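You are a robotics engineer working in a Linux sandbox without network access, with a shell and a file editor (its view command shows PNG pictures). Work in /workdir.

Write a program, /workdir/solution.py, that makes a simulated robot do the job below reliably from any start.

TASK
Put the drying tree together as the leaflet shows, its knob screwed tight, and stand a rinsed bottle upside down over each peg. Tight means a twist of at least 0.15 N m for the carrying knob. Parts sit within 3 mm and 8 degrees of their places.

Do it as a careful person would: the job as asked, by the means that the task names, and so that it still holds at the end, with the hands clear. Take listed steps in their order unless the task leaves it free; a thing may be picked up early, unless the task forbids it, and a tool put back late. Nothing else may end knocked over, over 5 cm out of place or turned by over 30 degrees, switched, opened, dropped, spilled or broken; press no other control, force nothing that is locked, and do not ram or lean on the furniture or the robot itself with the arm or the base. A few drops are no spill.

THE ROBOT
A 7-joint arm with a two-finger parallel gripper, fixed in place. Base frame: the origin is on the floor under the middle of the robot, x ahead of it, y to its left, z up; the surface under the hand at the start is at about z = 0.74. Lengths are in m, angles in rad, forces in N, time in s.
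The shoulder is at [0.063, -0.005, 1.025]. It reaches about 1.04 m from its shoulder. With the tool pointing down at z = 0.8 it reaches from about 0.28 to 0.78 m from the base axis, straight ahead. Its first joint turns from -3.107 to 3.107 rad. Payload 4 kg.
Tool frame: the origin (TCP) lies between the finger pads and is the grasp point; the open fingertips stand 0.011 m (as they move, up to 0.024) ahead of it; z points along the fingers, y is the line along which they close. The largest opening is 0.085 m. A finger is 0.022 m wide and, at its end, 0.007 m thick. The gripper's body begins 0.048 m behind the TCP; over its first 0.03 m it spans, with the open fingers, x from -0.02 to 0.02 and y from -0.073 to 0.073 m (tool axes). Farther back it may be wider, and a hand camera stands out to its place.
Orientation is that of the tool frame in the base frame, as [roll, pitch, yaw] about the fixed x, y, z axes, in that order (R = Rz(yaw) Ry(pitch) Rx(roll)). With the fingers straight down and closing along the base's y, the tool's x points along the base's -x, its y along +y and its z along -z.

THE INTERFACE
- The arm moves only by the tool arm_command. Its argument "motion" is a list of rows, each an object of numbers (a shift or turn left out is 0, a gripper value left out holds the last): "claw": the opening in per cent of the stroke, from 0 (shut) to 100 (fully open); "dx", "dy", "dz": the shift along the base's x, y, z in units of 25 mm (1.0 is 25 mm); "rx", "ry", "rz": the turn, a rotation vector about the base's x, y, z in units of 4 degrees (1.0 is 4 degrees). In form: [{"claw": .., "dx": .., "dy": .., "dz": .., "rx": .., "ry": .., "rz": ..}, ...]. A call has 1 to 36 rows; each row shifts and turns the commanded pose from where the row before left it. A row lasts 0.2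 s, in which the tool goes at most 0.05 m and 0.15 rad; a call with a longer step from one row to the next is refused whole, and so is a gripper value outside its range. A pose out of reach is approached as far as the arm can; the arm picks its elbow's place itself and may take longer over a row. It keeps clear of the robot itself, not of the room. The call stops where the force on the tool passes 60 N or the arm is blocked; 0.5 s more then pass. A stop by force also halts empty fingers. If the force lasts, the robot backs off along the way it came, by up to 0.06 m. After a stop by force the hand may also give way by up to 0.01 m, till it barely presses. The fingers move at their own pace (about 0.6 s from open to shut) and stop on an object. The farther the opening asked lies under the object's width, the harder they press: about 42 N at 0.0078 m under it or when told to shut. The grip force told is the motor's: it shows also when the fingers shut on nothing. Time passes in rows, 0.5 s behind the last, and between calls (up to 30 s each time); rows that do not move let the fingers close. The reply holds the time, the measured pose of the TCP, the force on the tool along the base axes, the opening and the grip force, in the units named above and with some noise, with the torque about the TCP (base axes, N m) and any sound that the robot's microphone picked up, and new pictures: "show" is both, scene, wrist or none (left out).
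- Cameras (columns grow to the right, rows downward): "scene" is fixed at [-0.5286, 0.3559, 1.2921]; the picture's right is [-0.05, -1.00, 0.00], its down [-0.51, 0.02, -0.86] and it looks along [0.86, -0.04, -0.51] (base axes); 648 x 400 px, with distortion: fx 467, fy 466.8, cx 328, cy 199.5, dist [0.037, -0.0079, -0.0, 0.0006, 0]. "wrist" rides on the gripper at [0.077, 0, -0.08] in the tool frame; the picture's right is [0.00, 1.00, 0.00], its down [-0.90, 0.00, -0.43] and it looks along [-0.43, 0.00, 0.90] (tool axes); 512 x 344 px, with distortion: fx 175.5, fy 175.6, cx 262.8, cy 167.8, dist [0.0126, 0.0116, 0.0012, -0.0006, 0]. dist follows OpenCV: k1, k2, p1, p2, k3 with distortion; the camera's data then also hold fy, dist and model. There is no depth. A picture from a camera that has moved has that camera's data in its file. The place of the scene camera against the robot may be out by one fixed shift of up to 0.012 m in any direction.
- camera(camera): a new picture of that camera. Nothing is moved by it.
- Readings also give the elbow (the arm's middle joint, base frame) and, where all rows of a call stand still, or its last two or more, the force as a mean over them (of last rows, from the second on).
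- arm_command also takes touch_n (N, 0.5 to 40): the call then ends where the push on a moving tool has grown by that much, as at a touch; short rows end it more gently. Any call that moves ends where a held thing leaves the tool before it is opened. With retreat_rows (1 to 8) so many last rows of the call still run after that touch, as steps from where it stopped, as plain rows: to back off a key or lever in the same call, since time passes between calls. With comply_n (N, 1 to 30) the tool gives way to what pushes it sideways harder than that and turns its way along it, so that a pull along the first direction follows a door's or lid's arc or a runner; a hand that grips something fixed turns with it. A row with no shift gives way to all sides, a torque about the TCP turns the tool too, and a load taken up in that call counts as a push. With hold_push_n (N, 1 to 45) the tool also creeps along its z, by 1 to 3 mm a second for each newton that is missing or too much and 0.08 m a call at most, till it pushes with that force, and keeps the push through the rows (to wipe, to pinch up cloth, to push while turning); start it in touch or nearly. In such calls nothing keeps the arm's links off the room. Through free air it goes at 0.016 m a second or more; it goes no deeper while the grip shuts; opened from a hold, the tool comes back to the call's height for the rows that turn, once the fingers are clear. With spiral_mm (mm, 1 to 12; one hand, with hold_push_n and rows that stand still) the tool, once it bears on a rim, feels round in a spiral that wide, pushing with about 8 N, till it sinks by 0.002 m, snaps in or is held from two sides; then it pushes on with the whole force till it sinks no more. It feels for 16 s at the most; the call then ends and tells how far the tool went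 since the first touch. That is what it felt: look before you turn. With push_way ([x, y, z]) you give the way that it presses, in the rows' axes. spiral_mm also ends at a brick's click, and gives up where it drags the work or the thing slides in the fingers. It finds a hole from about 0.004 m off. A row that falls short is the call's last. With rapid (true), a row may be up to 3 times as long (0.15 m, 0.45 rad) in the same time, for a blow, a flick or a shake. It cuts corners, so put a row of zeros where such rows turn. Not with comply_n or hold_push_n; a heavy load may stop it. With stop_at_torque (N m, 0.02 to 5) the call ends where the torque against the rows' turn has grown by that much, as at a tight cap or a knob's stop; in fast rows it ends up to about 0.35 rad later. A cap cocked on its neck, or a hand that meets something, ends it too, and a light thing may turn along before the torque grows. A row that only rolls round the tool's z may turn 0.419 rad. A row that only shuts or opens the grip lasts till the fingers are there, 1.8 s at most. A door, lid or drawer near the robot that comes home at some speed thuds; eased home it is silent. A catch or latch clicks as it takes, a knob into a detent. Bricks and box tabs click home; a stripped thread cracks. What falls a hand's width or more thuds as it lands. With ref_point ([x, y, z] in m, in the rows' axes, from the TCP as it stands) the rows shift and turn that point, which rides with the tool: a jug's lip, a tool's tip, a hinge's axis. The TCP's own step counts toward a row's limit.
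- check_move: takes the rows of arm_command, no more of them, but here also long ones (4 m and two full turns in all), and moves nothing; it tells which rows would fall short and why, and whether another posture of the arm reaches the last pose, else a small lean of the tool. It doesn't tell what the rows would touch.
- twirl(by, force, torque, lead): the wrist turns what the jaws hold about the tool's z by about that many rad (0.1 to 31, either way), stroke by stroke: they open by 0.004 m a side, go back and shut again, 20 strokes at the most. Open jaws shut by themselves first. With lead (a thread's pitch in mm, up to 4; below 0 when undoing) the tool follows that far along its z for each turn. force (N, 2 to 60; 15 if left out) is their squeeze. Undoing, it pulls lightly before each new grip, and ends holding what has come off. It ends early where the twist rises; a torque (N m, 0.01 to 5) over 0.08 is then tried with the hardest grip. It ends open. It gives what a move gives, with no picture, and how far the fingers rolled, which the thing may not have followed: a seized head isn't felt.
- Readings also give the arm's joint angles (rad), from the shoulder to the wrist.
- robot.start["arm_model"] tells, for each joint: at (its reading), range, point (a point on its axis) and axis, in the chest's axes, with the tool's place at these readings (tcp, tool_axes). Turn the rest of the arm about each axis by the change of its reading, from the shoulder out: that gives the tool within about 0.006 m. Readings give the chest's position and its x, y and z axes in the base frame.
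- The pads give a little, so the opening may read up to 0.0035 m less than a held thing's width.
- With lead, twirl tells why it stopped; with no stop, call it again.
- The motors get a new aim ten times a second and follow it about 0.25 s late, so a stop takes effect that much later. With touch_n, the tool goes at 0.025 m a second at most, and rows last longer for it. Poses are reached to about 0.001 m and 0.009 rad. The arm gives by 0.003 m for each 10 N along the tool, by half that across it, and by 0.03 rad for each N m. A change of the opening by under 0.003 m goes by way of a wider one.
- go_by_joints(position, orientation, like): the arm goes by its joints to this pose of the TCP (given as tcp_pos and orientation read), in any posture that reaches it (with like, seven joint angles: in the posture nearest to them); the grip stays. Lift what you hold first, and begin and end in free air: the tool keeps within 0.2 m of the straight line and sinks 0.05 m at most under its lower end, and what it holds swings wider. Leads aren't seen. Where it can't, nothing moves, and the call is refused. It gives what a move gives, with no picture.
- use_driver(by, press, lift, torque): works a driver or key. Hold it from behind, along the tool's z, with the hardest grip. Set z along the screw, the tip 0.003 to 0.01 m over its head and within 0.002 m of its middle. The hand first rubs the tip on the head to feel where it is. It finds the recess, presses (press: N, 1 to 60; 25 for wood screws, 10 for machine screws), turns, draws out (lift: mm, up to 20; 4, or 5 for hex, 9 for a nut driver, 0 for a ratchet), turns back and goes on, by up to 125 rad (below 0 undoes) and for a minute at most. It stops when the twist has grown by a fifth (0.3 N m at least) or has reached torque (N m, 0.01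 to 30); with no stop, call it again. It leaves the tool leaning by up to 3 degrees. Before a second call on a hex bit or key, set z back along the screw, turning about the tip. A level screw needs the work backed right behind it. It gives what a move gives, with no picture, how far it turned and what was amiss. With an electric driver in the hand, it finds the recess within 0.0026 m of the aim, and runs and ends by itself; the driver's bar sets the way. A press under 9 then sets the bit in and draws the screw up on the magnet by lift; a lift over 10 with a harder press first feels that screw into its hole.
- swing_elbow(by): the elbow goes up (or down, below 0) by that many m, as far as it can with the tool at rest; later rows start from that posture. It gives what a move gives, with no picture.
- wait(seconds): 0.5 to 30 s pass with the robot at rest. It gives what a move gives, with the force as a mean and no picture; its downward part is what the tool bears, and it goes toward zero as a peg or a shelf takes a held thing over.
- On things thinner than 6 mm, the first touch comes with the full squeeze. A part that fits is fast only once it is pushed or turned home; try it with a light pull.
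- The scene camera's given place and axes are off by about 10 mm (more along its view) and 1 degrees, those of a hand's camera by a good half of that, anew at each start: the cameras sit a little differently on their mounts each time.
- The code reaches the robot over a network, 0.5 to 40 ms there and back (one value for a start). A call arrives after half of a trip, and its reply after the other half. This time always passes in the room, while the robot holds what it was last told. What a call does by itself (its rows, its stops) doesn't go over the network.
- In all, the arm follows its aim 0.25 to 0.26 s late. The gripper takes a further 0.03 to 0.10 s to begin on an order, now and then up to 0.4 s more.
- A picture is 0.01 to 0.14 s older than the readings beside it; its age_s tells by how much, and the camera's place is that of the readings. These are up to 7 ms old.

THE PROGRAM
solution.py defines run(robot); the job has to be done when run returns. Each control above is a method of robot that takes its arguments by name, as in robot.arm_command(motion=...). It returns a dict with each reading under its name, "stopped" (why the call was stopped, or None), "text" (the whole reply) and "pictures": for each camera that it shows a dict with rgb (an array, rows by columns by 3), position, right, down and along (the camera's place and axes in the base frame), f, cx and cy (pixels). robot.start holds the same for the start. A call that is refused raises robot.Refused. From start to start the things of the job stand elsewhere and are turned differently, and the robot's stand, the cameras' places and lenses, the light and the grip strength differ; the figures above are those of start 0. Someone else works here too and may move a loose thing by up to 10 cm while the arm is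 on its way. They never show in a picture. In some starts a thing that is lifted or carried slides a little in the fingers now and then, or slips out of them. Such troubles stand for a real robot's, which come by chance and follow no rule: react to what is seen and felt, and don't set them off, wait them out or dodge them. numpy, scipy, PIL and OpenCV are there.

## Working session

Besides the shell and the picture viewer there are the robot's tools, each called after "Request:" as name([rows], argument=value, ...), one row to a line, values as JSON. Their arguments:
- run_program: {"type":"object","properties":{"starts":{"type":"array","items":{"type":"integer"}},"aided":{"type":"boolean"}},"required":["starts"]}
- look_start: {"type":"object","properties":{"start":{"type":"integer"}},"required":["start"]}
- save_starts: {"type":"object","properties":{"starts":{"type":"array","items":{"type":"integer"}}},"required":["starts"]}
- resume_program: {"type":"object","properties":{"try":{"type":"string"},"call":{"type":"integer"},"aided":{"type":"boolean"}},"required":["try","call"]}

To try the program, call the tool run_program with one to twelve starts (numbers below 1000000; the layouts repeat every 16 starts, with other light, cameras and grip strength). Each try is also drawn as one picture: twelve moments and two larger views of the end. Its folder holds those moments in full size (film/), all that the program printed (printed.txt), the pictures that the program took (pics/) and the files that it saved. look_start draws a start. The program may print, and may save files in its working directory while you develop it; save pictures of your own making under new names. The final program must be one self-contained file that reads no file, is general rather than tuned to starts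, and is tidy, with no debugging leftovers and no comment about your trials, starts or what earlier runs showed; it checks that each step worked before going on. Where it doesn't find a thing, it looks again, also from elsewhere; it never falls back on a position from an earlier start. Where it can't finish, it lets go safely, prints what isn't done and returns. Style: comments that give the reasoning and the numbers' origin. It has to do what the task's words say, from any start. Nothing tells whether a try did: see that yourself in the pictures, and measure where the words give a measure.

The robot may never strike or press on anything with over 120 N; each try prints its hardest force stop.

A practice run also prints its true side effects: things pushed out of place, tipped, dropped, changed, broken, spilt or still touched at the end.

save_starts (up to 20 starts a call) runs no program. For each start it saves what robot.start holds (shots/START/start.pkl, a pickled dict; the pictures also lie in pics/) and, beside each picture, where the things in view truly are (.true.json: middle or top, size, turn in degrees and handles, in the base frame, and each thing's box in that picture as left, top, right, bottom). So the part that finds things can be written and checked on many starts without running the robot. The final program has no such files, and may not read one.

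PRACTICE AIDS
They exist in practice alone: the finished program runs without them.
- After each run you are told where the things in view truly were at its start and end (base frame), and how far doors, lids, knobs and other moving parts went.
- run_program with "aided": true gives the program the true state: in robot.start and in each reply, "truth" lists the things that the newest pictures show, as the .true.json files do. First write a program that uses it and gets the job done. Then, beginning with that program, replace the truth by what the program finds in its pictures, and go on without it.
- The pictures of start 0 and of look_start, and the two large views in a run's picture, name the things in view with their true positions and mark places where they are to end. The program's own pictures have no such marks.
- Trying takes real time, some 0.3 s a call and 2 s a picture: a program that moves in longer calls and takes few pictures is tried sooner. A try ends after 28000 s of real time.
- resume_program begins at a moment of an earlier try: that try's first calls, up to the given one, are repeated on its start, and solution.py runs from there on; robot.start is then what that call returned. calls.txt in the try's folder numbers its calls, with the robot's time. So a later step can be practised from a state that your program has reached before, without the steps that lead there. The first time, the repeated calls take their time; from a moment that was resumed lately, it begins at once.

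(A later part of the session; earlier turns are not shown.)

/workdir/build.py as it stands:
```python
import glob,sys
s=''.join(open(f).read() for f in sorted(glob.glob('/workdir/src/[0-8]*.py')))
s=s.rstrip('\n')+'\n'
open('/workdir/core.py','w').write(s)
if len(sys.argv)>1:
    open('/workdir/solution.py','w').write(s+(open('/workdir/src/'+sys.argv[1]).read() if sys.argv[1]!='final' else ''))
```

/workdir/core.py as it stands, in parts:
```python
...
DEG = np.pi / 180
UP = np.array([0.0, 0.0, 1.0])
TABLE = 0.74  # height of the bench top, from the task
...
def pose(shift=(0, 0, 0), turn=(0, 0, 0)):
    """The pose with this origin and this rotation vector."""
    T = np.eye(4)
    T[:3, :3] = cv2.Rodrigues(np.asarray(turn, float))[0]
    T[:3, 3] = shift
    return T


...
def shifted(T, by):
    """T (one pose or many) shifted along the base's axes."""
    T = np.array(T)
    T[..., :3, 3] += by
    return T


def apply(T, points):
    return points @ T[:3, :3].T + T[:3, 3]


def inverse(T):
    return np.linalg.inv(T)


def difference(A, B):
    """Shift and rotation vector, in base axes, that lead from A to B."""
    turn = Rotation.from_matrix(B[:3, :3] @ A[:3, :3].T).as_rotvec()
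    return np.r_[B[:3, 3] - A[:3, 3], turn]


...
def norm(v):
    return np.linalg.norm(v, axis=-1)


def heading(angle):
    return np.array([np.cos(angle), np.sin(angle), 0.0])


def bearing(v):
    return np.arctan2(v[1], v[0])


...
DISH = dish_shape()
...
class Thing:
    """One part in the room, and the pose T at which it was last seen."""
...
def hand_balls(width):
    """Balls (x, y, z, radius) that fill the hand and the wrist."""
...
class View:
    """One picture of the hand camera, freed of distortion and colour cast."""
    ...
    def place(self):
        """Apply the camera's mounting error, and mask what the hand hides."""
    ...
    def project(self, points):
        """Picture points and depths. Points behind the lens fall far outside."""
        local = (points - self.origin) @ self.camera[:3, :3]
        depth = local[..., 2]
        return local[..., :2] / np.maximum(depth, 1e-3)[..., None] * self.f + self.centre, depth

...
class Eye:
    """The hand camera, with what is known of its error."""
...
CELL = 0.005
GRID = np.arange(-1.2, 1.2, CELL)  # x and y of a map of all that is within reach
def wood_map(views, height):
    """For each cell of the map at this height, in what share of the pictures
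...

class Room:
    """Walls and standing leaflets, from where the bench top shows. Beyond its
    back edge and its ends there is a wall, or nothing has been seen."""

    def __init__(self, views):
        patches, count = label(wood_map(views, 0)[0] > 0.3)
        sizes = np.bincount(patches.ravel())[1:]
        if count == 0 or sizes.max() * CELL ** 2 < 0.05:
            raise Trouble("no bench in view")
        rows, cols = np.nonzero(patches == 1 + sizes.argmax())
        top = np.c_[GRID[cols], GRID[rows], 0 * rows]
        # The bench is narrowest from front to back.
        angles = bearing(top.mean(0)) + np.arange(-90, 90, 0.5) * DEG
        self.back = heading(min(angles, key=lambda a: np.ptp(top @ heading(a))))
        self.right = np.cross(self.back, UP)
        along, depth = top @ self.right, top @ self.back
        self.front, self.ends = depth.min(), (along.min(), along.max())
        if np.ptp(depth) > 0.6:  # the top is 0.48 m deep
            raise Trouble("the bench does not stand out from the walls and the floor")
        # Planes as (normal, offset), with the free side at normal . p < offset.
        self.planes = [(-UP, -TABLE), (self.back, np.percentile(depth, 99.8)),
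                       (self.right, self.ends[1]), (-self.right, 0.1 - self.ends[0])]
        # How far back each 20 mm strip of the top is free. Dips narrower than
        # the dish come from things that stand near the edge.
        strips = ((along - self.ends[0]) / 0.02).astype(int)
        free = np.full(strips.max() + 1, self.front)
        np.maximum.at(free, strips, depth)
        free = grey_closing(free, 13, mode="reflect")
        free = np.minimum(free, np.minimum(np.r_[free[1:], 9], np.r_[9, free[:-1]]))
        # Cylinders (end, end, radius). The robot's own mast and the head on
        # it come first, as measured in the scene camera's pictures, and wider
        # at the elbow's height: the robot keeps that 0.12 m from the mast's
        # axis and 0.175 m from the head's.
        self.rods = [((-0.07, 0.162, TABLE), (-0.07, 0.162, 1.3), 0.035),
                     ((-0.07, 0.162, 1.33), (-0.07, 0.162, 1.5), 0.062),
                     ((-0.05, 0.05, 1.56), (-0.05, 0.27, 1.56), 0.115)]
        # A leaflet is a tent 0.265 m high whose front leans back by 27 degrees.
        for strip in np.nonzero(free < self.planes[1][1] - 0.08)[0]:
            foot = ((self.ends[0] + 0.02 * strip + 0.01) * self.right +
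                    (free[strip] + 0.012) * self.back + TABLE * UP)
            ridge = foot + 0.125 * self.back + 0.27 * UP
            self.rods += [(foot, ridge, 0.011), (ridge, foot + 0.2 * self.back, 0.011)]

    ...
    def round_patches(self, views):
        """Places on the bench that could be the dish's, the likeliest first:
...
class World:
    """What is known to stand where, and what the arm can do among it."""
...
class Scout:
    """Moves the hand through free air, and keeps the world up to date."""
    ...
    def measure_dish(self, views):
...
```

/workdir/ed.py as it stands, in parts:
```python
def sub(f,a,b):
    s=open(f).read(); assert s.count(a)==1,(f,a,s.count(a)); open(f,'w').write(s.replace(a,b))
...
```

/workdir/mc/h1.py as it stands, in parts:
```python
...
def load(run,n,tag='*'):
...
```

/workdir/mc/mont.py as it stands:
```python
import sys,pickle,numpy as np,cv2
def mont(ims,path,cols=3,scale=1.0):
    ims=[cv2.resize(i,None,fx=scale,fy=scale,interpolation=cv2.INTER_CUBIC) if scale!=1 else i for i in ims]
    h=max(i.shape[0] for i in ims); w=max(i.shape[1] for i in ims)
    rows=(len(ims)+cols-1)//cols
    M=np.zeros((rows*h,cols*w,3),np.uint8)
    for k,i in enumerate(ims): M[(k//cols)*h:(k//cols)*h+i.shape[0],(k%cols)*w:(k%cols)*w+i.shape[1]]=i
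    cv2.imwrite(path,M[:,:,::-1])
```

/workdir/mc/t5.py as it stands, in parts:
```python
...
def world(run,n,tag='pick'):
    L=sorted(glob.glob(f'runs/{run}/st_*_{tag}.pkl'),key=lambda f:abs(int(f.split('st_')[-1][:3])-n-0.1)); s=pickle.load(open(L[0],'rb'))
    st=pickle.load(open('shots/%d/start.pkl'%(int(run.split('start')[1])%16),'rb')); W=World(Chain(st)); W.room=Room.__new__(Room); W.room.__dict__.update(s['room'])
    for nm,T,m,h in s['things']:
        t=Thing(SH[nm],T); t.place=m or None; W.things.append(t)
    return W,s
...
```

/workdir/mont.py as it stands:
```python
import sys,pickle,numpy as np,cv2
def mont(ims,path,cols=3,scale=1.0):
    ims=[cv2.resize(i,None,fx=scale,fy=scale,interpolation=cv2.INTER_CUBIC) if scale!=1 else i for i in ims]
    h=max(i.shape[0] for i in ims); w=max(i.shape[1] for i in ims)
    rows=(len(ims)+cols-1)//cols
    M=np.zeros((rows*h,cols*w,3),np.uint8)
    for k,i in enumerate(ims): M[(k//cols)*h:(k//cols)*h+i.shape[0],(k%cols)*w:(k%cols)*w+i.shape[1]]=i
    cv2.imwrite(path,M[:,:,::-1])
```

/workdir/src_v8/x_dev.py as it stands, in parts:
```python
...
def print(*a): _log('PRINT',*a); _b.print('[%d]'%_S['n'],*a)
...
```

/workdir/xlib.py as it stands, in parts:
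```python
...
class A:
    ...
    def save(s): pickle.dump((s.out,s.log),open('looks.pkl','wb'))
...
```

```bash
cd /workdir && cat > l1.py <<'EOF'
from dv import *
import glob,sys,json
from PIL import Image
def views_of(run,upto):
    out=[];eye=None
    C=None
    for f in sorted(glob.glob(f'runs/{run}/pics/*_wrist.png')):
        n=int(f.split('/')[-1][:3])
        if n>upto: break
        j=json.load(open(f[:-3]+'json')); j['rgb']=np.array(Image.open(f).convert('RGB'))
        G=pose(j['position']); G[:3,:3]=np.array([j[k] for k in('right','down','along')]).T
        C=pose((0.077,0,-0.08)); a=np.array([-0.43,0,0.90]);a/=norm(a); r=np.array([0,1.,0]); C[:3,:3]=np.array([r,np.cross(a,r),a]).T
        T=G@inverse(C)
        rep=dict(pictures={'wrist':j},tcp_pos=T[:3,3],orientation=Rotation.from_matrix(T[:3,:3]).as_euler('xyz'),gripper_width=0.085)
        eye=eye or Eye(j['rgb'])
        v=View(rep,eye); v.n=n; out.append(v)
    return out
if __name__=='__main__':
    V=views_of('032_start28084',82)
    print([(v.n,np.round(v.tool[:3,3],2)) for v in V])
    room=Room([v for v in V if v.n<=35])
    print(room.back,room.front,room.ends,room.planes[1])
    for a,b,r in room.rods[3::2]: print(np.round([a@room.right,a@room.back],3),end=' ')
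    tiles=[]
    for n in (27,30,32,35,70,75):
        v=[v for v in V if v.n==n][0]
        im=cv2.resize(np.clip(v.rgb,0,255).astype(np.uint8),None,fx=1,fy=1)
        for a,b,r in room.rods[3:]:
            P=np.linspace(a,b,20); q,d=v.project(P); q=q[d>0.02]
            if len(q)>1: cv2.polylines(im,[np.clip(q,-3000,3000).astype(np.int32)],False,(255,0,255),1)
        tiles.append(im)
    Image.fromarray(np.vstack([np.hstack(tiles[:3]),np.hstack(tiles[3:])])).save('v_l1.png')
EOF
python3 l1.py
```

```text
[(0, array([0.13, 0.44, 1.01])), (2, array([0.13, 0.44, 1.01])), (6, array([0.24, 0.38, 1.09])), (8, array([0.24, 0.38, 1.09])), (11, array([0.24, 0.38, 1.09])), (14, array([0.4 , 0.44, 1.09])), (16, array([0.62, 0.23, 1.09])), (19, array([0.4 , 0.39, 0.94])), (21, array([0.4 , 0.39, 0.94])), (24, array([0.4 , 0.38, 0.94])), (27, array([0.4 , 0.39, 0.94])), (30, array([0.57, 0.27, 1.02])), (32, array([0.31, 0.53, 1.02])), (35, array([0.18, 0.66, 1.02])), (39, array([0.69, 0.16, 1.02])), (44, array([0.31, 0.7 , 0.86])), (51, array([0.31, 0.7 , 0.78])), (57, array([0.31, 0.37, 0.97])), (60, array([0.31, 0.37, 0.95])), (67, array([0.31, 0.37, 0.8 ])), (70, array([0.31, 0.37, 0.97])), (75, array([0.54, 0.51, 0.89])), (82, array([0.39, 0.5 , 1.02]))]
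[0.71 0.7  0.  ] 0.40484763590331946 (np.float64(-0.9525826462616279), np.float64(0.5285004854091372)) (array([0.71, 0.7 , 0.  ]), np.float64(0.8898350429310625))
[-0.94  0.7 ] [-0.92  0.7 ] [-0.9  0.7] [-0.88  0.7 ] [-0.86  0.7 ] [-0.84  0.7 ] [-0.82  0.7 ] [-0.8  0.7] [-0.78  0.7 ] [-0.76  0.7 ] [-0.74  0.7 ] [-0.72  0.7 ] [-0.7  0.7] [-0.68  0.7 ] [-0.66  0.7 ] [-0.64  0.7 ] [-0.62  0.7 ] [-0.6  0.7] [-0.58  0.7 ] [-0.56  0.7 ] [-0.54  0.7 ] [-0.52  0.7 ] [-0.5  0.7] [-0.48  0.7 ] [0.08 0.7 ] [0.1 0.7] [0.12 0.7 ] [0.14 0.7 ] [0.16 0.7 ] [0.18 0.7 ] [0.2 0.7] [0.22 0.7 ] [0.24 0.7 ] [0.26 0.7 ] [0.28 0.7 ] [0.3 0.7] [0.32 0.7 ] [0.34 0.7 ] [0.36 0.7 ] [0.38 0.7 ] [0.4  0.71] [0.42 0.71] [0.44 0.71] [0.46 0.71] [0.48 0.71] [0.5  0.71] [0.52 0.72] [0.54 0.74] 
```

View /workdir/v_l1.png

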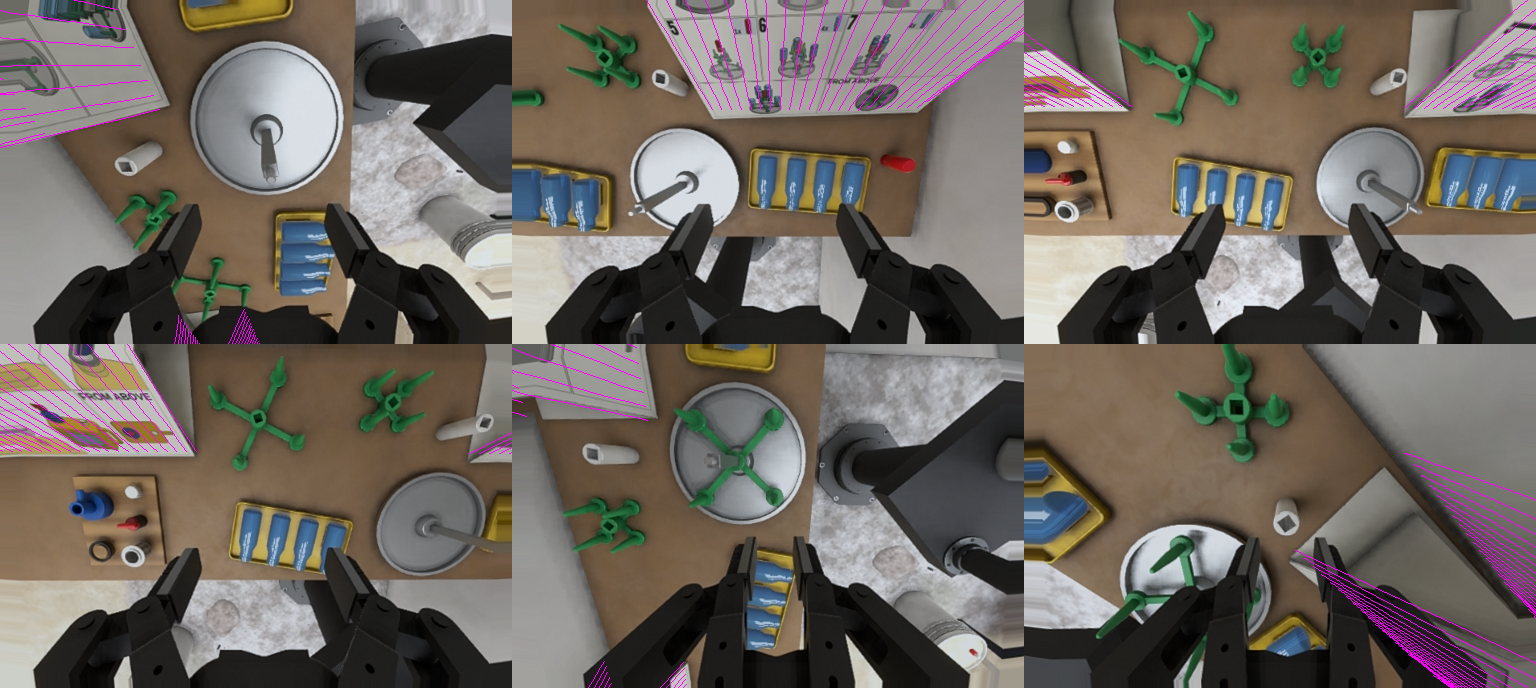

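```bash
cd /workdir && cat > l2.py <<'EOF'
from l1 import *
V=views_of('032_start28084',100)
room=Room([v for v in V if v.n<=39])
print([ (round(a@room.right,3),round(a@room.back,3)) for a,b,r in room.rods[3::2] if a@room.right>0][:4])
for v in V[-9:]: print(v.n,np.round(v.tool[:3,3],3),np.round(v.tool[:3,0],2),np.round(v.tool[:3,2],2))
def seg(p,a,b):
    t=np.clip((p-a)@(b-a)/((b-a)@(b-a)),0,1); return norm(p-a-t*(b-a))
for n in (75,91):
  v=[v for v in V if v.n==n][0]
  for dz in (0.05,0.065,0.08):
    T=shifted(v.tool,-dz*UP); B=hand_balls(0.04)
    P=apply(T,B[:,:3]); g=np.array([min(seg(p,np.array(a),np.array(b))-r for a,b,r in room.rods[3:]) for p in P])-B[:,3]
    for i in np.argsort(g)[:3]: print(n,dz,np.round(B[i],3),'gap %.3f'%g[i],'along/depth/h',np.round([P[i]@room.right,P[i]@room.back,P[i,2]-TABLE],3))
import os
for f in glob.glob('shots/*/pics/*.true.json')+glob.glob('shots/*/*.true.json'):
    s=int(f.split('/')[1])
    if s%16==4:
        for u in json.load(open(f)) if isinstance(json.load(open(f)),list) else json.load(open(f)).get('things',[]):
            if 'leaflet' in u['name']: print(s,u)
EOF
python3 l2.py 2>&1 | cut -c1-260 | head -50
```

```text
[(np.float64(0.079), np.float64(0.701)), (np.float64(0.099), np.float64(0.701)), (np.float64(0.119), np.float64(0.701)), (np.float64(0.139), np.float64(0.701))]
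60 [0.31 0.37 0.95] [ 0.71 -0.68  0.17] [ 0.12 -0.12 -0.98]
67 [0.31 0.37 0.8 ] [ 0.72 -0.68  0.17] [ 0.12 -0.12 -0.99]
70 [0.31 0.37 0.97] [ 0.72 -0.68  0.17] [ 0.12 -0.12 -0.99]
75 [0.54 0.51 0.89] [0.   0.98 0.18] [ 0.    0.18 -0.98]
82 [0.39 0.5  1.02] [ 0.82 -0.57 -0.  ] [-0.  0. -1.]
84 [0.54 0.34 1.02] [ 0.82 -0.57 -0.  ] [-0.  0. -1.]
86 [0.36 0.47 1.02] [0.68 0.68 0.26] [ 0.18  0.19 -0.97]
91 [0.54 0.51 0.89] [-0.97  0.19 -0.17] [ 0.17 -0.03 -0.99]
96 [0.54 0.51 0.81] [-0.97  0.18 -0.17] [ 0.17 -0.03 -0.99]
75 0.05 [-0.01  0.06 -0.06  0.01] gap -0.013 along/depth/h [0.08 0.77 0.16]
75 0.05 [ 0.    0.06 -0.06  0.01] gap -0.012 along/depth/h [0.07 0.77 0.16]
75 0.05 [-0.01  0.05 -0.05  0.01] gap -0.011 along/depth/h [0.07 0.77 0.14]
75 0.065 [-0.01  0.06 -0.06  0.01] gap -0.017 along/depth/h [0.08 0.77 0.14]
75 0.065 [ 0.    0.06 -0.06  0.01] gap -0.011 along/depth/h [0.07 0.77 0.14]
75 0.065 [-0.01  0.05 -0.05  0.01] gap -0.010 along/depth/h [0.07 0.77 0.13]
75 0.08 [-0.01  0.06 -0.06  0.01] gap -0.011 along/depth/h [0.08 0.77 0.13]
75 0.08 [ 0.    0.05 -0.07  0.01] gap -0.007 along/depth/h [0.07 0.77 0.14]
75 0.08 [ 0.    0.06 -0.06  0.01] gap -0.006 along/depth/h [0.07 0.77 0.13]
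91 0.05 [-0.05  0.   -0.08  0.02] gap 0.013 along/depth/h [0.05 0.76 0.18]
91 0.05 [-0.01 -0.02  0.02  0.  ] gap 0.023 along/depth/h [0.04 0.73 0.08]
91 0.05 [-0.05  0.   -0.1   0.02] gap 0.023 along/depth/h [0.04 0.76 0.21]
91 0.065 [-0.05  0.   -0.08  0.02] gap 0.010 along/depth/h [0.05 0.76 0.17]
91 0.065 [-0.05  0.   -0.1   0.02] gap 0.019 along/depth/h [0.04 0.76 0.19]
91 0.065 [-0.01 -0.02  0.02  0.  ] gap 0.022 along/depth/h [0.04 0.73 0.07]
91 0.08 [-0.05  0.   -0.08  0.02] gap 0.007 along/depth/h [0.05 0.76 0.15]
91 0.08 [-0.05  0.   -0.1   0.02] gap 0.015 along/depth/h [0.04 0.76 0.18]
91 0.08 [-0.01 -0.02  0.02  0.  ] gap 0.021 along/depth/h [0.04 0.73 0.05]
```

```bash
cd /workdir && cat > l3.py <<'EOF'
from l1 import *
def calibrated(run):
    V=views_of(run,44)
    # the survey's pictures: all before the first one under 0.19 m that is not over the dish
    S=Scout.__new__(Scout); S.eye=V[0].eye; S.world=World(None); S.things=S.world.things
    zs=[v.tool[2,3] for v in V]
    k=[i for i,z in enumerate(zs) if abs(z-0.94)<0.01][0]
    room=Room(V[:k]); at=room.round_patches(V[:k])[0]
    S.dish=Thing(DISH,pose(at)); S.things.append(S.dish)
    ok=S.measure_dish(V[k:k+6])
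    V=V[:k+8]
    for v in V: v.place()
    return V,S,ok
if __name__=='__main__':
    V,S,ok=calibrated('032_start28084')
    print(ok,difference(np.eye(4),S.eye.mount),S.dish.T[:3,3],[v.n for v in V])
    room=Room(V); print(room.back,room.ends)
    print([ (round(a@room.right,3),round(a@room.back,3)) for a,b,r in room.rods[3::2] if a@room.right>0][:4])
    w,seen=wood_map(V,0)
    im=np.uint8(np.dstack([w*255,(w>0.3)*160,seen*80]))
    for a,b,r in room.rods[3::2]:
        im[int(round((a[1]+1.2)/CELL)),int(round((a[0]+1.2)/CELL))]=(255,255,255)
    c=im[int((0.2+1.2)/CELL):int((0.8+1.2)/CELL),int((0.3+1.2)/CELL):int((0.9+1.2)/CELL)][::-1]
    tiles=[cv2.resize(c,(688,688),interpolation=cv2.INTER_NEAREST)]
    t=[]
    for n in (14,32):
        v=[v for v in V if v.n==n][0]; m=np.clip(v.rgb,0,255).astype(np.uint8); m[v.masks['wood']]//=np.uint8([1,2,2]); t.append(m)
    Image.fromarray(np.hstack([tiles[0],np.vstack(t)])).save('v_l1.png')
EOF
python3 l3.py
```

```text
True [-0.   -0.   -0.   -0.01  0.01  0.  ] [0.4  0.37 0.74] [0, 2, 6, 8, 11, 14, 16, 19, 21, 24, 27, 30, 32, 35, 39]
[0.7  0.71 0.  ] (np.float64(-1.0062454937100758), np.float64(0.5426516108942476))
[(np.float64(0.164), np.float64(0.704)), (np.float64(0.184), np.float64(0.704)), (np.float64(0.204), np.float64(0.704)), (np.float64(0.224), np.float64(0.704))]
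```

View /workdir/v_l1.png

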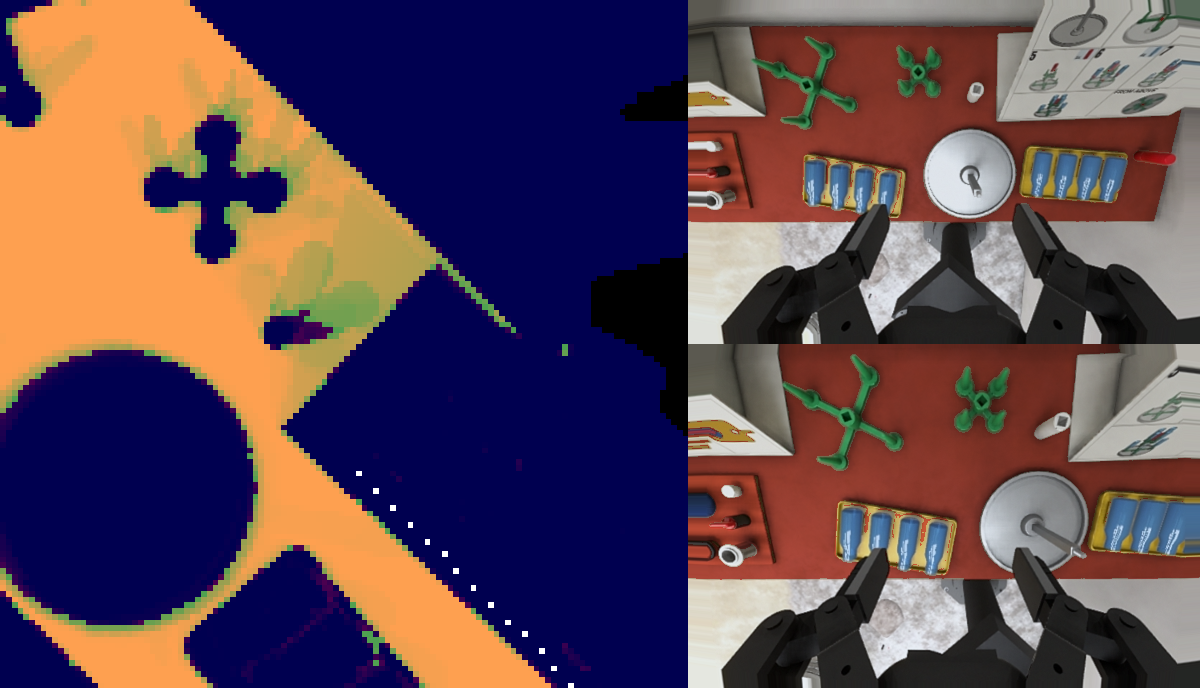

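```bash
cd /workdir && ls -d runs/*/ | sed 's/_start.*//' | sort | uniq -c | tr '\n' ' '; nproc; grep -h -o '"name": "drying tree leaflet"[^}]*' shots/*/pics/*scene*.true.json shots/*/*.true.json 2>/dev/null | head -3; ls shots | wc -l; ls shots/0 shots/0/pics; cat ed.py
```

```text
      1 runs/002       1 runs/003       1 runs/004       1 runs/005       1 runs/006       8 runs/007       8 runs/008       1 runs/009       4 runs/010      12 runs/011      12 runs/012       6 runs/013      12 runs/014      12 runs/015      12 runs/016       1 runs/017       1 runs/018      12 runs/019      12 runs/028      12 runs/029       8 runs/030      12 runs/031      12 runs/032 2
"name": "drying tree leaflet", "centre": [0.669, 0.308, 0.873], "size": [0.42, 0.193, 0.265], "yaw": -45.0, "tilt": 0, "foot_top_z": [0.74, 1.005], "box": [246, 45, 398, 196]
"name": "drying tree leaflet", "centre": [0.641, -0.405, 0.873], "size": [0.42, 0.193, 0.265], "yaw": -90.0, "tilt": 0, "foot_top_z": [0.74, 1.005], "box": [302, 3, 478, 186]
"name": "drying tree leaflet", "centre": [0.641, -0.205, 0.873], "size": [0.42, 0.193, 0.265], "yaw": -90.0, "tilt": 0, "foot_top_z": [0.74, 1.005], "box": [301, -3, 461, 169]
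176
shots/0:
pics
start.pkl

shots/0/pics:
000_scene.json
000_scene.png
000_scene.true.json
000_wrist.json
000_wrist.png
000_wrist.true.json
def sub(f,a,b):
    s=open(f).read(); assert s.count(a)==1,(f,a,s.count(a)); open(f,'w').write(s.replace(a,b))
def between(f,a,b,new):
    s=open(f).read(); i=s.index(a); j=s.index(b,i); open(f,'w').write(s[:i]+new+s[j:])
B,H,E,R,A,P,S,J,X=['src/'+n+'.py' for n in ('10_base','20_shapes','30_eye','40_room','50_arm','60_plan','70_scout','80_job','x_dev')]
```

```bash
cd /workdir && cat > l4.py <<'EOF'
from l3 import *
import pickle,os
from multiprocessing import Pool
def one(run):
    try:
        V,S,ok=calibrated(run)
        w,seen=wood_map(V,0)
        return run,ok,np.float16(w),seen
    except Exception as e: return run,repr(e),None,None
if __name__=='__main__':
    runs=[os.path.basename(r) for r in sorted(glob.glob('runs/0[123]*_start*')) if int(os.path.basename(r)[:3])>=19 and os.path.exists(r+'/pics/000_wrist.png') and len(glob.glob(r+'/pics/0[0-3]*_wrist.png'))>=13]
    print(len(runs))
    with Pool(os.cpu_count()) as p: out=p.map(one,runs,1)
    pickle.dump(out,open('l4.pkl','wb'))
    print([(r,ok) for r,ok,_,_ in out if ok is not True and ok is not np.True_])
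EOF
OMP_NUM_THREADS=1 timeout 560 python3 l4.py
```

```text
63
[('030_start500087', np.False_)]
```

```bash
cd /workdir && cat > l5.py <<'EOF'
from dv import *
import pickle,glob,json,core
L={}
for f in glob.glob('shots/*/pics/*.true.json'):
    j=json.load(open(f)); j=j if isinstance(j,list) else j.get('things',[])
    for u in j:
        if u['name']=='drying tree leaflet': L[int(f.split('/')[1])%16]=u
print(sorted(L))
for run,ok,w,seen in pickle.load(open('l4.pkl','rb')):
    core.wood_map=lambda v,h:(np.float32(w),seen)
    room=core.Room(None); s=int(run.split('start')[1])%16
    feet=np.array([a for a,b,r in room.rods[3::2]]); al=feet@room.right; de=feet@room.back
    groups=np.split(np.arange(len(al)),np.nonzero(np.diff(al)>0.03)[0]+1)
    txt=' '.join('[%.2f %.2f]'%(al[g[0]],al[g[-1]]) for g in groups)
    t=''
    if s in L:
        c=np.array(L[s]['centre']); a,d=c@room.right,c@room.back
        inside=(al>a-0.26)&(al<a+0.26)
        t='margins L %.0f R %.0f front %.0f..%.0f wall gap %.0f'%(1e3*(a-0.21-(al[inside].min()-0.011)),1e3*(al[inside].max()+0.011-a-0.21),*(1e3*np.percentile(d-0.0965-(de[inside]-0.012),[0,100])),1e3*(room.planes[1][1]-d-0.0965))
    print(run[:3],run[9:].rjust(6),'%2d'%s,txt,t)
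EOF
python3 l5.py
```

```text
[0, 1, 2, 3, 5, 6, 7, 8, 9, 10, 12, 13, 14, 15]
019   1008  0 [-1.09 -0.53] [0.03 0.49] margins L 22 R 40 front -21..0 wall gap 1
019  10089  9 [-0.84 -0.42] [0.14 0.58] margins L 22 R 20 front -1..3 wall gap -1
019  11098 10 [-0.94 -0.52] [0.04 0.48] margins L 14 R 28 front 0..4 wall gap -3
019  12107 11 [-0.89 -0.43] [0.15 0.59] 
019   2017  1 [-1.04 -0.36] [0.20 0.66] margins L 19 R 43 front -23..-0 wall gap 10
019   3026  2 [-1.00 -0.58] [-0.02 0.44] margins L 25 R 37 front -21..4 wall gap -4
019   5044  4 [-0.91 -0.47] [0.11 0.53] 
019   6053  5 [-0.91 -0.49] [0.09 0.53] margins L 13 R 29 front -2..-1 wall gap -9
019   7062  6 [-0.98 -0.58] [-0.02 0.44] margins L 23 R 39 front -20..1 wall gap 1
019   8071  7 [-1.09 -0.39] [0.17 0.61] margins L 2 R 40 front -19..-0 wall gap 17
019   9080  8 [-1.08 -0.54] [0.04 0.48] margins L 12 R 30 front -8..2 wall gap 2
028   4035  3 [-0.95 -0.53] [0.03 0.49] margins L 20 R 42 front -32..0 wall gap 6
028 500050  2 [-1.05 -0.59] [-0.01 0.43] margins L 11 R 31 front -6..4 wall gap -3
028 500062 14 [-1.05 -0.57] [-0.01 0.45] margins L 21 R 41 front -23..1 wall gap 1
028 500093 13 [-0.89 -0.49] [0.05 0.53] margins L 26 R 56 front -69..0 wall gap 10
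028 500098  2 [-1.18 -0.58] [-0.00 0.44] margins L 12 R 30 front -1..4 wall gap -0
028 500140 12 [-1.00 -0.42] [0.14 0.60] margins L 22 R 40 front -24..-1 wall gap 1
028 500148  4 [-0.97 -0.47] [0.11 0.55] 
028 500151  7 [-1.10 -0.38] [0.18 0.62] margins L 1 R 41 front -27..-1 wall gap 24
028 500159 15 [-0.82 -0.38] [0.18 0.64] margins L 25 R 37 front -90..-1 wall gap -3
028   8071  7 [-1.10 -0.40] [0.14 0.60] margins L 20 R 42 front -22..-0 wall gap 11
029 500008  8 [-1.11 -0.53] [0.05 0.49] margins L 9 R 33 front -11..2 wall gap 5
029 500022  6 [-0.99 -0.57] [-0.01 0.45] margins L 20 R 42 front -38..1 wall gap 0
029 500024  8 [-0.94 -0.52] [0.06 0.50] margins L 8 R 34 front -10..2 wall gap 7
029 500036  4 [-0.90 -0.48] [0.10 0.54] 
029 500060 12 [-1.11 -0.43] [0.13 0.59] margins L 23 R 39 front -15..-0 wall gap 1
029 500063 15 [-0.95 -0.37] [0.19 0.65] margins L 22 R 40 front -15..4 wall gap -1
029 500080  0 [-0.99 -0.53] [0.05 0.49] margins L 11 R 31 front -13..0 wall gap 2
029 500102  6 [-1.24 -0.54] [0.04 0.48] margins L 3 R 39 front -21..-1 wall gap 28
029 500105  9 [-0.85 -0.43] [0.15 0.59] margins L 8 R 34 front -12..-0 wall gap 1
029 500109 13 [-1.03 -0.47] [0.09 0.55] margins L 0 R 42 front -3..0 wall gap 15
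029 500111 15 [-0.80 -0.38] [0.18 0.64] margins L 24 R 38 front -17..4 wall gap -5
030 500022  6 [-1.00 -0.58] [0.00 0.44] margins L 4 R 38 front -34..1 wall gap 1
030 500024  8 [-1.14 -0.52] [0.04 0.50] margins L 21 R 41 front -27..2 wall gap 6
030 500033  1 [-0.80 -0.38] [0.20 0.64] margins L 6 R 36 front -13..0 wall gap 2
030 500055  7 [-0.86 -0.42] [0.12 0.60] margins L 23 R 59 front -63..1 wall gap -5
030 500080  0 [-1.00 -0.54] [0.04 0.48] margins L 10 R 32 front -14..0 wall gap -0
030 500087  7 [-0.68 -0.46] [0.12 0.58] margins L 6 R 56 front -74..-4 wall gap -3
030 500102  6 [-1.00 -0.58] [0.00 0.44] margins L 8 R 34 front -16..1 wall gap 2
030 500109 13 [-1.03 -0.47] [0.09 0.55] margins L -0 R 42 front -8..0 wall gap 10
031     13 13 [-1.05 -0.47] [0.09 0.55] margins L -1 R 43 front -28..1 wall gap 9
031      2  2 [-1.00 -0.58] [-0.00 0.44] margins L 11 R 31 front -1..-0 wall gap -2
031      3  3 [-1.08 -0.54] [0.04 0.50] margins L 12 R 50 front -38..0 wall gap 9
031      5  5 [-1.04 -0.48] [0.08 0.54] margins L 25 R 37 front -17..4 wall gap -9
031 500024  8 [-1.16 -0.52] [0.04 0.48] margins L 14 R 28 front -0..2 wall gap 4
031 500055  7 [-0.86 -0.44] [0.12 0.58] margins L 19 R 43 front -29..1 wall gap -6
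031 500062 14 [-1.18 -0.58] [0.00 0.44] margins L 10 R 32 front -5..1 wall gap 4
031 500063 15 [-0.94 -0.36] [0.20 0.64] margins L 12 R 30 front 0..4 wall gap -0
031 500159 15 [-0.82 -0.38] [0.20 0.64] margins L 12 R 30 front -1..-1 wall gap 4
031      6  6 [-1.01 -0.59] [-0.01 0.43] margins L 13 R 29 front 0..1 wall gap -1
031      8  8 [-1.06 -0.54] [0.04 0.48] margins L 16 R 26 front -2..2 wall gap 1
031   8071  7 [-1.09 -0.39] [0.17 0.63] margins L 6 R 56 front -46..2 wall gap 22
032  20012 12 [-1.10 -0.40] [0.18 0.62] margins L 4 R 38 front -17..-2 wall gap 24
032  22030 14 [-1.11 -0.59] [-0.01 0.45] margins L 21 R 41 front -23..1 wall gap 2
032  23039 15 [-0.81 -0.39] [0.19 0.63] margins L 14 R 28 front -2..4 wall gap -5
032  24048  0 [-0.94 -0.52] [0.04 0.48] margins L 17 R 25 front 0..0 wall gap 1
032  25057  1 [-0.80 -0.38] [0.20 0.64] margins L 8 R 34 front -11..0 wall gap -1
032  26066  2 [-1.02 -0.58] [-0.02 0.44] margins L 24 R 38 front -7..-1 wall gap -1
032  27075  3 [-0.94 -0.54] [0.02 0.48] margins L 21 R 41 front -26..0 wall gap 6
032  28084  4 [-1.00 -0.48] [0.16 0.54] 
032  29093  5 [-0.89 -0.49] [0.09 0.53] margins L 15 R 27 front -1..4 wall gap -8
032  30102  6 [-0.99 -0.59] [-0.01 0.43] margins L 12 R 30 front -3..1 wall gap -1
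032  31111  7 [-0.89 -0.43] [0.13 0.59] margins L 17 R 45 front -37..1 wall gap -2
```

```bash
cd /workdir && cat > l6.py <<'EOF'
from dv import *
import pickle,glob,json
L={}
for f in glob.glob('shots/*/pics/*.true.json'):
    j=json.load(open(f)); j=j if isinstance(j,list) else j.get('things',[])
    for u in j:
        if u['name']=='drying tree leaflet': L[int(f.split('/')[1])%16]=u
E=[]
for run,ok,w,seen in pickle.load(open('l4.pkl','rb')):
    s=int(run.split('start')[1])%16
    yaw=L[s]['yaw'] if s in L else (-45 if s==4 else None)
    m=np.float32(w)>0.3
    row=[]
    for op in (0,5):
        mm=cv2.morphologyEx(np.uint8(m),cv2.MORPH_OPEN,np.ones((op,op),np.uint8)) if op else m
        patches,count=label(mm if not op else m); sizes=np.bincount(patches.ravel())[1:]
        rows,cols=np.nonzero((patches==1+sizes.argmax())&(mm>0)); top=np.c_[GRID[cols],GRID[rows],0*rows]
        angles=bearing(top.mean(0))+np.arange(-90,90,0.5)*DEG
        for p in (0,0.5,2):
            a=min(angles,key=lambda a:np.ptp(np.percentile(top[::1 if p==0 else 3]@heading(a),[p,100-p])))
            row.append((a/DEG+22.5)%45-22.5)
    E.append(row)
E=np.array(E); print('mean',E.mean(0).round(2),'sd',E.std(0).round(2),'max',abs(E).max(0).round(2))
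EOF
time python3 l6.py
```

```text
mean [ 0.22 -0.01 -0.09  0.23  0.05  0.22] sd [0.7  0.37 0.62 0.62 0.38 0.7 ] max [2.58 1.14 3.14 2.45 1.43 3.43]
real	0m38.151s
user	0m37.893s
sys	0m0.181s
```

```bash
cd /workdir && python3 - <<'EOF'
from ed import *
sub(R,'''        # The bench is narrowest from front to back.
        angles = bearing(top.mean(0)) + np.arange(-90, 90, 0.5) * DEG
        self.back = heading(min(angles, key=lambda a: np.ptp(top @ heading(a))))
''','''        # The bench is narrowest from front to back, stray cells aside.
        angles = bearing(top.mean(0)) + np.arange(-90, 90, 0.5) * DEG
        self.back = min(map(heading, angles),
                        key=lambda way: np.ptp(np.percentile(top[::3] @ way, (0.5, 99.5))))
''')
sub(R,'''        self.planes = [(-UP, -TABLE), (self.back, np.percentile(depth, 99.8)),
                       (self.right, self.ends[1]), (-self.right, 0.1 - self.ends[0])]
        # How far back each 20 mm strip of the top is free. Dips narrower than
        # the dish come from things that stand near the edge.
        strips = ((along - self.ends[0]) / 0.02).astype(int)
        free = np.full(strips.max() + 1, self.front)
        np.maximum.at(free, strips, depth)
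''','''        wall = np.percentile(depth, 99.8)
        self.planes = [(-UP, -TABLE), (self.back, wall),
                       (self.right, self.ends[1]), (-self.right, 0.1 - self.ends[0])]
        # How far back each 20 mm strip of the top is free. Wood near the wall
        # tells nothing, since some shows behind a leaflet. Dips narrower than
        # the dish come from things that stand near the edge.
        strips = ((along - self.ends[0]) / 0.02).astype(int)
        free = np.full(strips.max() + 1, self.front)
        np.maximum.at(free, strips, np.where(depth < wall - 0.04, depth, self.front))
''')
sub(R,"np.nonzero(free < self.planes[1][1] - 0.08)[0]","np.nonzero(free < wall - 0.08)[0]")
EOF
cp core.py core_old.py; python3 build.py >/dev/null; time python3 l5.py
cat > l7.py <<'EOF'
from l1 import *
import core,core_old,os,pickle
from multiprocessing import Pool
def one(run):
    V=views_of(run,18); k=[i for i,v in enumerate(V) if v.tool[2,3]>1.05]
    out=[]
    for n in (k[0]+3,k[0]+4,k[0]+5):
        for m in (core_old,core):
            try: r=m.Room(V[1:n]); out.append((bearing(r.back)/DEG+22.5)%45-22.5)
            except Exception as e: out.append(np.nan)
    return out
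if __name__=='__main__':
    runs=[r for r,*_ in pickle.load(open('l4.pkl','rb'))]
    with Pool(2) as p: E=np.array(p.map(one,runs,1))
    print('early maps, old/new: sd',np.nanstd(E,0).round(2),'max',np.nanmax(abs(E),0).round(2),'nan',np.isnan(E).sum(0))
EOF
OMP_NUM_THREADS=1 python3 l7.py
```

```text
[0, 1, 2, 3, 5, 6, 7, 8, 9, 10, 12, 13, 14, 15]
019   1008  0 [-1.09 -0.53] [0.03 0.49] margins L 22 R 40 front -21..0 wall gap 1
019  10089  9 [-0.84 -0.42] [0.14 0.58] margins L 22 R 20 front -1..3 wall gap -1
019  11098 10 [-0.94 -0.52] [0.04 0.48] margins L 14 R 28 front 0..4 wall gap -3
019  12107 11 [-0.89 -0.43] [0.15 0.59] 
019   2017  1 [-1.05 -0.37] [0.19 0.65] margins L 17 R 45 front -27..0 wall gap -1
019   3026  2 [-1.00 -0.58] [-0.02 0.44] margins L 25 R 37 front -21..4 wall gap -4
019   5044  4 [-0.91 -0.47] [0.07 0.53] 
019   6053  5 [-0.91 -0.47] [0.09 0.55] margins L 16 R 46 front -25..-0 wall gap -5
019   7062  6 [-0.98 -0.58] [-0.02 0.44] margins L 19 R 43 front -26..1 wall gap -3
019   8071  7 [-1.11 -0.43] [0.13 0.59] margins L 12 R 50 front -42..1 wall gap -4
019   9080  8 [-1.08 -0.54] [0.04 0.48] margins L 12 R 30 front -8..2 wall gap 2
028   4035  3 [-0.95 -0.53] [0.03 0.49] margins L 20 R 42 front -32..0 wall gap 6
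028 500050  2 [-1.05 -0.59] [-0.01 0.43] margins L 11 R 31 front -6..4 wall gap -3
028 500062 14 [-1.05 -0.57] [-0.01 0.45] margins L 21 R 41 front -23..1 wall gap 1
028 500093 13 [-0.89 -0.49] [0.05 0.53] margins L 26 R 56 front -69..0 wall gap 10
028 500098  2 [-1.18 -0.58] [-0.00 0.44] margins L 12 R 30 front -1..4 wall gap -0
028 500140 12 [-1.01 -0.43] [0.13 0.59] margins L 19 R 43 front -26..-0 wall gap -3
028 500148  4 [-0.97 -0.47] [0.09 0.55] 
028 500151  7 [-1.11 -0.41] [0.15 0.61] margins L 11 R 51 front -47..0 wall gap 8
028 500159 15 [-0.82 -0.38] [0.18 0.64] margins L 25 R 37 front -90..-1 wall gap -3
028   8071  7 [-1.11 -0.43] [0.13 0.59] margins L 14 R 48 front -40..1 wall gap 0
029 500008  8 [-1.11 -0.53] [0.05 0.49] margins L 9 R 33 front -11..2 wall gap 5
029 500022  6 [-1.00 -0.58] [-0.02 0.44] margins L 17 R 45 front -40..1 wall gap -4
029 500024  8 [-0.94 -0.52] [0.06 0.50] margins L 8 R 34 front -10..2 wall gap 7
029 500036  4 [-0.91 -0.49] [0.07 0.53] 
029 500060 12 [-1.11 -0.43] [0.13 0.59] margins L 23 R 39 front -15..-0 wall gap 1
029 500063 15 [-0.95 -0.37] [0.19 0.65] margins L 22 R 40 front -15..4 wall gap -1
029 500080  0 [-1.00 -0.54] [0.04 0.48] margins L 8 R 34 front -26..-0 wall gap -2
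029 500102  6 [-1.26 -0.58] [0.00 0.44] margins L 9 R 33 front -4..1 wall gap 6
029 500105  9 [-0.86 -0.44] [0.14 0.58] margins L 4 R 38 front -17..-1 wall gap -3
029 500109 13 [-1.03 -0.47] [0.07 0.55] margins L 20 R 42 front -3..0 wall gap 15
029 500111 15 [-0.80 -0.38] [0.18 0.64] margins L 20 R 42 front -19..4 wall gap -8
030 500022  6 [-1.00 -0.58] [-0.02 0.44] margins L 21 R 41 front -36..1 wall gap -3
030 500024  8 [-1.14 -0.52] [0.04 0.50] margins L 21 R 41 front -27..2 wall gap 6
030 500033  1 [-0.80 -0.38] [0.20 0.64] margins L 3 R 39 front -15..-0 wall gap -2
030 500055  7 [-0.86 -0.42] [0.12 0.60] margins L 23 R 59 front -63..1 wall gap -5
030 500080  0 [-1.00 -0.54] [0.04 0.48] margins L 10 R 32 front -14..0 wall gap -0
030 500087  7 [-0.68 -0.46] [0.12 0.58] margins L 6 R 56 front -74..-4 wall gap -3
030 500102  6 [-1.00 -0.58] [0.00 0.44] margins L 8 R 34 front -16..1 wall gap 2
030 500109 13 [-1.03 -0.47] [0.07 0.55] margins L 20 R 42 front -8..0 wall gap 10
031     13 13 [-1.05 -0.47] [0.07 0.55] margins L 19 R 43 front -28..1 wall gap 9
031      2  2 [-1.01 -0.59] [-0.01 0.43] margins L 8 R 34 front -2..-0 wall gap -5
031      3  3 [-1.08 -0.52] [0.04 0.50] margins L 12 R 50 front -38..0 wall gap 9
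031      5  5 [-1.04 -0.48] [0.10 0.54] margins L 5 R 37 front -5..4 wall gap -5
031 500024  8 [-1.16 -0.52] [0.04 0.48] margins L 14 R 28 front -0..2 wall gap 4
031 500055  7 [-0.86 -0.44] [0.12 0.58] margins L 19 R 43 front -29..1 wall gap -6
031 500062 14 [-1.18 -0.58] [-0.00 0.44] margins L 7 R 35 front -10..1 wall gap -1
031 500063 15 [-0.94 -0.36] [0.20 0.64] margins L 12 R 30 front 0..4 wall gap -0
031 500159 15 [-0.82 -0.38] [0.20 0.64] margins L 12 R 30 front -1..-1 wall gap 4
031      6  6 [-1.01 -0.57] [-0.01 0.43] margins L 16 R 26 front 0..1 wall gap 3
031      8  8 [-1.06 -0.54] [0.04 0.48] margins L 16 R 26 front -2..2 wall gap 1
031   8071  7 [-1.11 -0.43] [0.13 0.59] margins L 14 R 48 front -40..2 wall gap -0
032  20012 12 [-1.11 -0.41] [0.15 0.59] margins L 15 R 27 front -3..-1 wall gap 8
032  22030 14 [-1.11 -0.57] [-0.01 0.45] margins L 21 R 41 front -23..1 wall gap 2
032  23039 15 [-0.81 -0.37] [0.19 0.65] margins L 17 R 45 front -25..4 wall gap -1
032  24048  0 [-0.94 -0.54] [0.04 0.48] margins L 14 R 28 front -5..-0 wall gap -3
032  25057  1 [-0.80 -0.38] [0.20 0.64] margins L 8 R 34 front -11..0 wall gap -1
032  26066  2 [-1.02 -0.58] [0.00 0.44] margins L 7 R 35 front -1..-1 wall gap 4
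032  27075  3 [-0.93 -0.53] [0.05 0.49] margins L 5 R 37 front -20..0 wall gap 10
032  28084  4 [-1.00 -0.48] [0.08 0.54] 
032  29093  5 [-0.89 -0.49] [0.09 0.53] margins L 15 R 27 front -1..4 wall gap -8
032  30102  6 [-0.99 -0.59] [-0.01 0.43] margins L 12 R 30 front -3..1 wall gap -1
032  31111  7 [-0.89 -0.43] [0.13 0.59] margins L 17 R 45 front -37..1 wall gap -2
early maps, old/new: sd [5.31 6.26 3.46 4.81 2.54 3.57] max [19.95 22.43 19.85 18.99 15.61 14.63] nan [0 0 0 0 0 0]
real	0m8.102s
user	0m8.043s
sys	0m0.160s
```

```bash
cd /workdir && cat > l8.py <<'EOF'
from l1 import *
import os,pickle
from multiprocessing import Pool
def tops(m):
    patches,count=label(m); sizes=np.bincount(patches.ravel())[1:]
    rows,cols=np.nonzero(patches==1+sizes.argmax()); return np.c_[GRID[cols],GRID[rows],0*rows]
def one(run):
    V=views_of(run,18); k=[i for i,v in enumerate(V) if v.tool[2,3]>1.05]
    return [tops(wood_map(V[1:n],0)[0]>0.3) for n in (k[0]+3,k[0]+4,k[0]+5)]
if __name__=='__main__':
    D=pickle.load(open('l4.pkl','rb'))
    with Pool(2) as p: T=p.map(one,[r for r,*_ in D],1)
    pickle.dump([(d[0],t+[tops(np.float32(d[2])>0.3)]) for d,t in zip(D,T)],open('l8.pkl','wb'))
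EOF
OMP_NUM_THREADS=1 python3 l8.py
cat > l9.py <<'EOF'
from dv import *
import pickle,time
D=pickle.load(open('l8.pkl','rb'))
def ptp(top,way): return np.ptp(top@way)
def sharp(sig):
    def f(top,way):
        d=top@way; h=np.bincount(((d-d.min()+0.05)/0.001).astype(int)).astype(float)
        return -np.sum(gaussian_filter1d(np.r_[h,np.zeros(50)],sig,order=1)**2)
    return f
for name,f in [('ptp',ptp),('sharp6',sharp(6)),('sharp10',sharp(10)),('sharp15',sharp(15))]:
    E=[];t=time.time()
    for run,T in D:
        row=[]
        for top in T:
            angles=bearing(top.mean(0))+np.arange(-90,90,0.5)*DEG
            row.append(min(angles,key=lambda a:f(top,heading(a)))/DEG)
        true=np.round(row[-1]/45)*45 if name=='ptp' else TR[len(E)]
        E.append(np.r_[np.array(row)-true,true])
    E=np.array(E); TR=E[:,-1]; E=E[:,:-1]
    print(name,'sd',E.std(0).round(2),'max',abs(E).max(0).round(2),'%.2f s'%((time.time()-t)/len(D)/4))
EOF
python3 l9.py
```

```text
ptp sd [5.31 3.46 2.54 0.7 ] max [19.95 19.85 15.61  2.58] 0.02 s
sharp6 sd [0.57 0.51 0.66 0.19] max [2.37 1.4  4.11 0.64] 0.13 s
sharp10 sd [0.67 0.69 0.73 0.2 ] max [2.87 3.35 4.11 0.64] 0.15 s
sharp15 sd [1.15 0.85 0.86 0.23] max [6.1  3.43 4.11 1.14] 0.17 s
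```

```bash
cd /workdir && python3 - <<'EOF'
from ed import *
sub(R,'''        # The bench is narrowest from front to back, stray cells aside.
        angles = bearing(top.mean(0)) + np.arange(-90, 90, 0.5) * DEG
        self.back = min(map(heading, angles),
                        key=lambda way: np.ptp(np.percentile(top[::3] @ way, (0.5, 99.5))))
''','''        # The longest straight edges run along the bench, even if only part of it
        # has been seen; so the wood begins and ends most abruptly across it.
        angles = bearing(top.mean(0)) + np.arange(-90, 90, 0.5) * DEG
        self.back = max(map(heading, angles), key=lambda way: abruptness(top @ way))
''')
sub(R,'''class Room:''','''def abruptness(depths):
    """How sharply the number of cells changes with their depth. It is counted
    by the mm, and smoothed over a little more than one cell."""
    counts = np.histogram(depths, 3600, (-1.8, 1.8))[0].astype(float)
    return np.sum(gaussian_filter1d(counts, 6, order=1) ** 2)


class Room:''')
EOF
python3 build.py >/dev/null; time python3 l5.py | awk '{print}' | cut -c1-110 | awk '/margins/{l=$(NF-8);r=$(NF-6);w=$NF; if(l<ml||NR==2)ml=l; if(r<mr||NR==2)mr=r; if(w>mw)mw=w; if(w<nw)nw=w} !/margins/{print} END{print "least margins",ml,mr,"wall",nw,mw}'
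python3 - <<'EOF'
from dv import *
import pickle
R=[]
for run,T in pickle.load(open('l8.pkl','rb')):
    row=[]
    for top in T:
        A=bearing(top.mean(0))+np.arange(-90,90,0.5)*DEG; s=np.array([abruptness(top@heading(a)) for a in A]); b=A[s.argmax()]
        row.append(s.max()/s[abs(A-b)>20*DEG].max())
    R.append(row)
print('least ratio of best to any direction 20 deg or more away',np.min(R,0).round(2))
EOF
cat c7.py
```

```text
[0, 1, 2, 3, 5, 6, 7, 8, 9, 10, 12, 13, 14, 15]
019  12107 11 [-0.89 -0.43] [0.15 0.59] 
019   5044  4 [-0.91 -0.47] [0.07 0.53] 
028 500148  4 [-0.97 -0.47] [0.09 0.55] 
029 500036  4 [-0.90 -0.48] [0.08 0.54] 
032  28084  4 [-1.00 -0.48] [0.08 0.54] 
least margins L R wall -8 10
least ratio of best to any direction 20 deg or more away [2.04 2.61 2.57 5.95]
from c1 import *
import json,sys
from multiprocessing import Pool
S=starts(); rooms=pickle.load(open('rooms.pkl','rb'))
class FA:
    def __init__(s,st,ch): s.ch=ch; s.q=np.array(st['joint angles']); s.T=tool_pose(st); s.width=0.085; s.path=0; s.legs=0
    def line(s,T,**k):
        d=difference(s.T,T); T0=s.T
        for f in np.linspace(0,1,20)[1:]:
            G=nudged(T0,d*f)
            for _ in range(2):
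                tool,p,a=s.ch.forward(s.q[None]); J=np.concatenate([np.cross(a,tool[:,None,:3,3]-p),a],2)[0].T
                s.q=s.q+J.T@np.linalg.solve(J@J.T+1e-4*np.eye(6),difference(tool[0],G))
        s.T=T; return True
    def by_joints(s,T,q): s.path+=norm(T[:3,3]-s.T[:3,3]); s.legs+=1; s.T,s.q=T,q
def one(n):
    st=S[n]; room=Room.__new__(Room); room.__dict__=dict(rooms[n%16])
    sc=Scout.__new__(Scout); sc.world=World(Chain(st)); sc.arm=FA(st,sc.world.chain); sc.world.room=room; sc.things=sc.world.things; sc.look=lambda:1
    room.rods=list(RODS)+list(room.rods[3:])
    t=time.time(); sc.look_round(); q0=sc.arm.q.copy(); ok=[]; gap=[]
    for fe in (0.55,0.25):
        ok.append(len(sc.look_from(room.spot(room.ends[1]-fe,DEPTH,CLEAR),bearing(room.back),15*DEG))); gap.append(sc.world.gaps(sc.arm.q[None],0.085)[0])
    return n,*ok,*np.array(gap)*1e3,sc.arm.path,sc.arm.legs,time.time()-t,q0[1],q0[2]
RODS=[((-0.07, 0.162, TABLE), (-0.07, 0.162, 1.3), 0.035),((-0.07, 0.162, 1.33), (-0.07, 0.162, 1.5), 0.062),((-0.05, 0.05, 1.56), (-0.05, 0.27, 1.56), 0.115)]
DEPTH=float(sys.argv[1]) if len(sys.argv)>1 else 0.19
if __name__=='__main__':
    with Pool(8) as p: R=np.array(p.map(one,list(S)))
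    np.set_printoptions(precision=2,suppress=True,linewidth=200)
    print('fail',(R[:,1:3]==0).sum(0)); print(np.percentile(R[:,3:8],[0,1,5,50,95,100],axis=0))
    print(R[(R[:,1:3]==0).any(1)]); print('long'); print(R[np.argsort(-R[:,5])[:6]]); print('tight'); print(R[np.argsort(R[:,3:5].min(1))[:6]])
real	0m21.556s
user	0m21.251s
sys	0m0.146s
```

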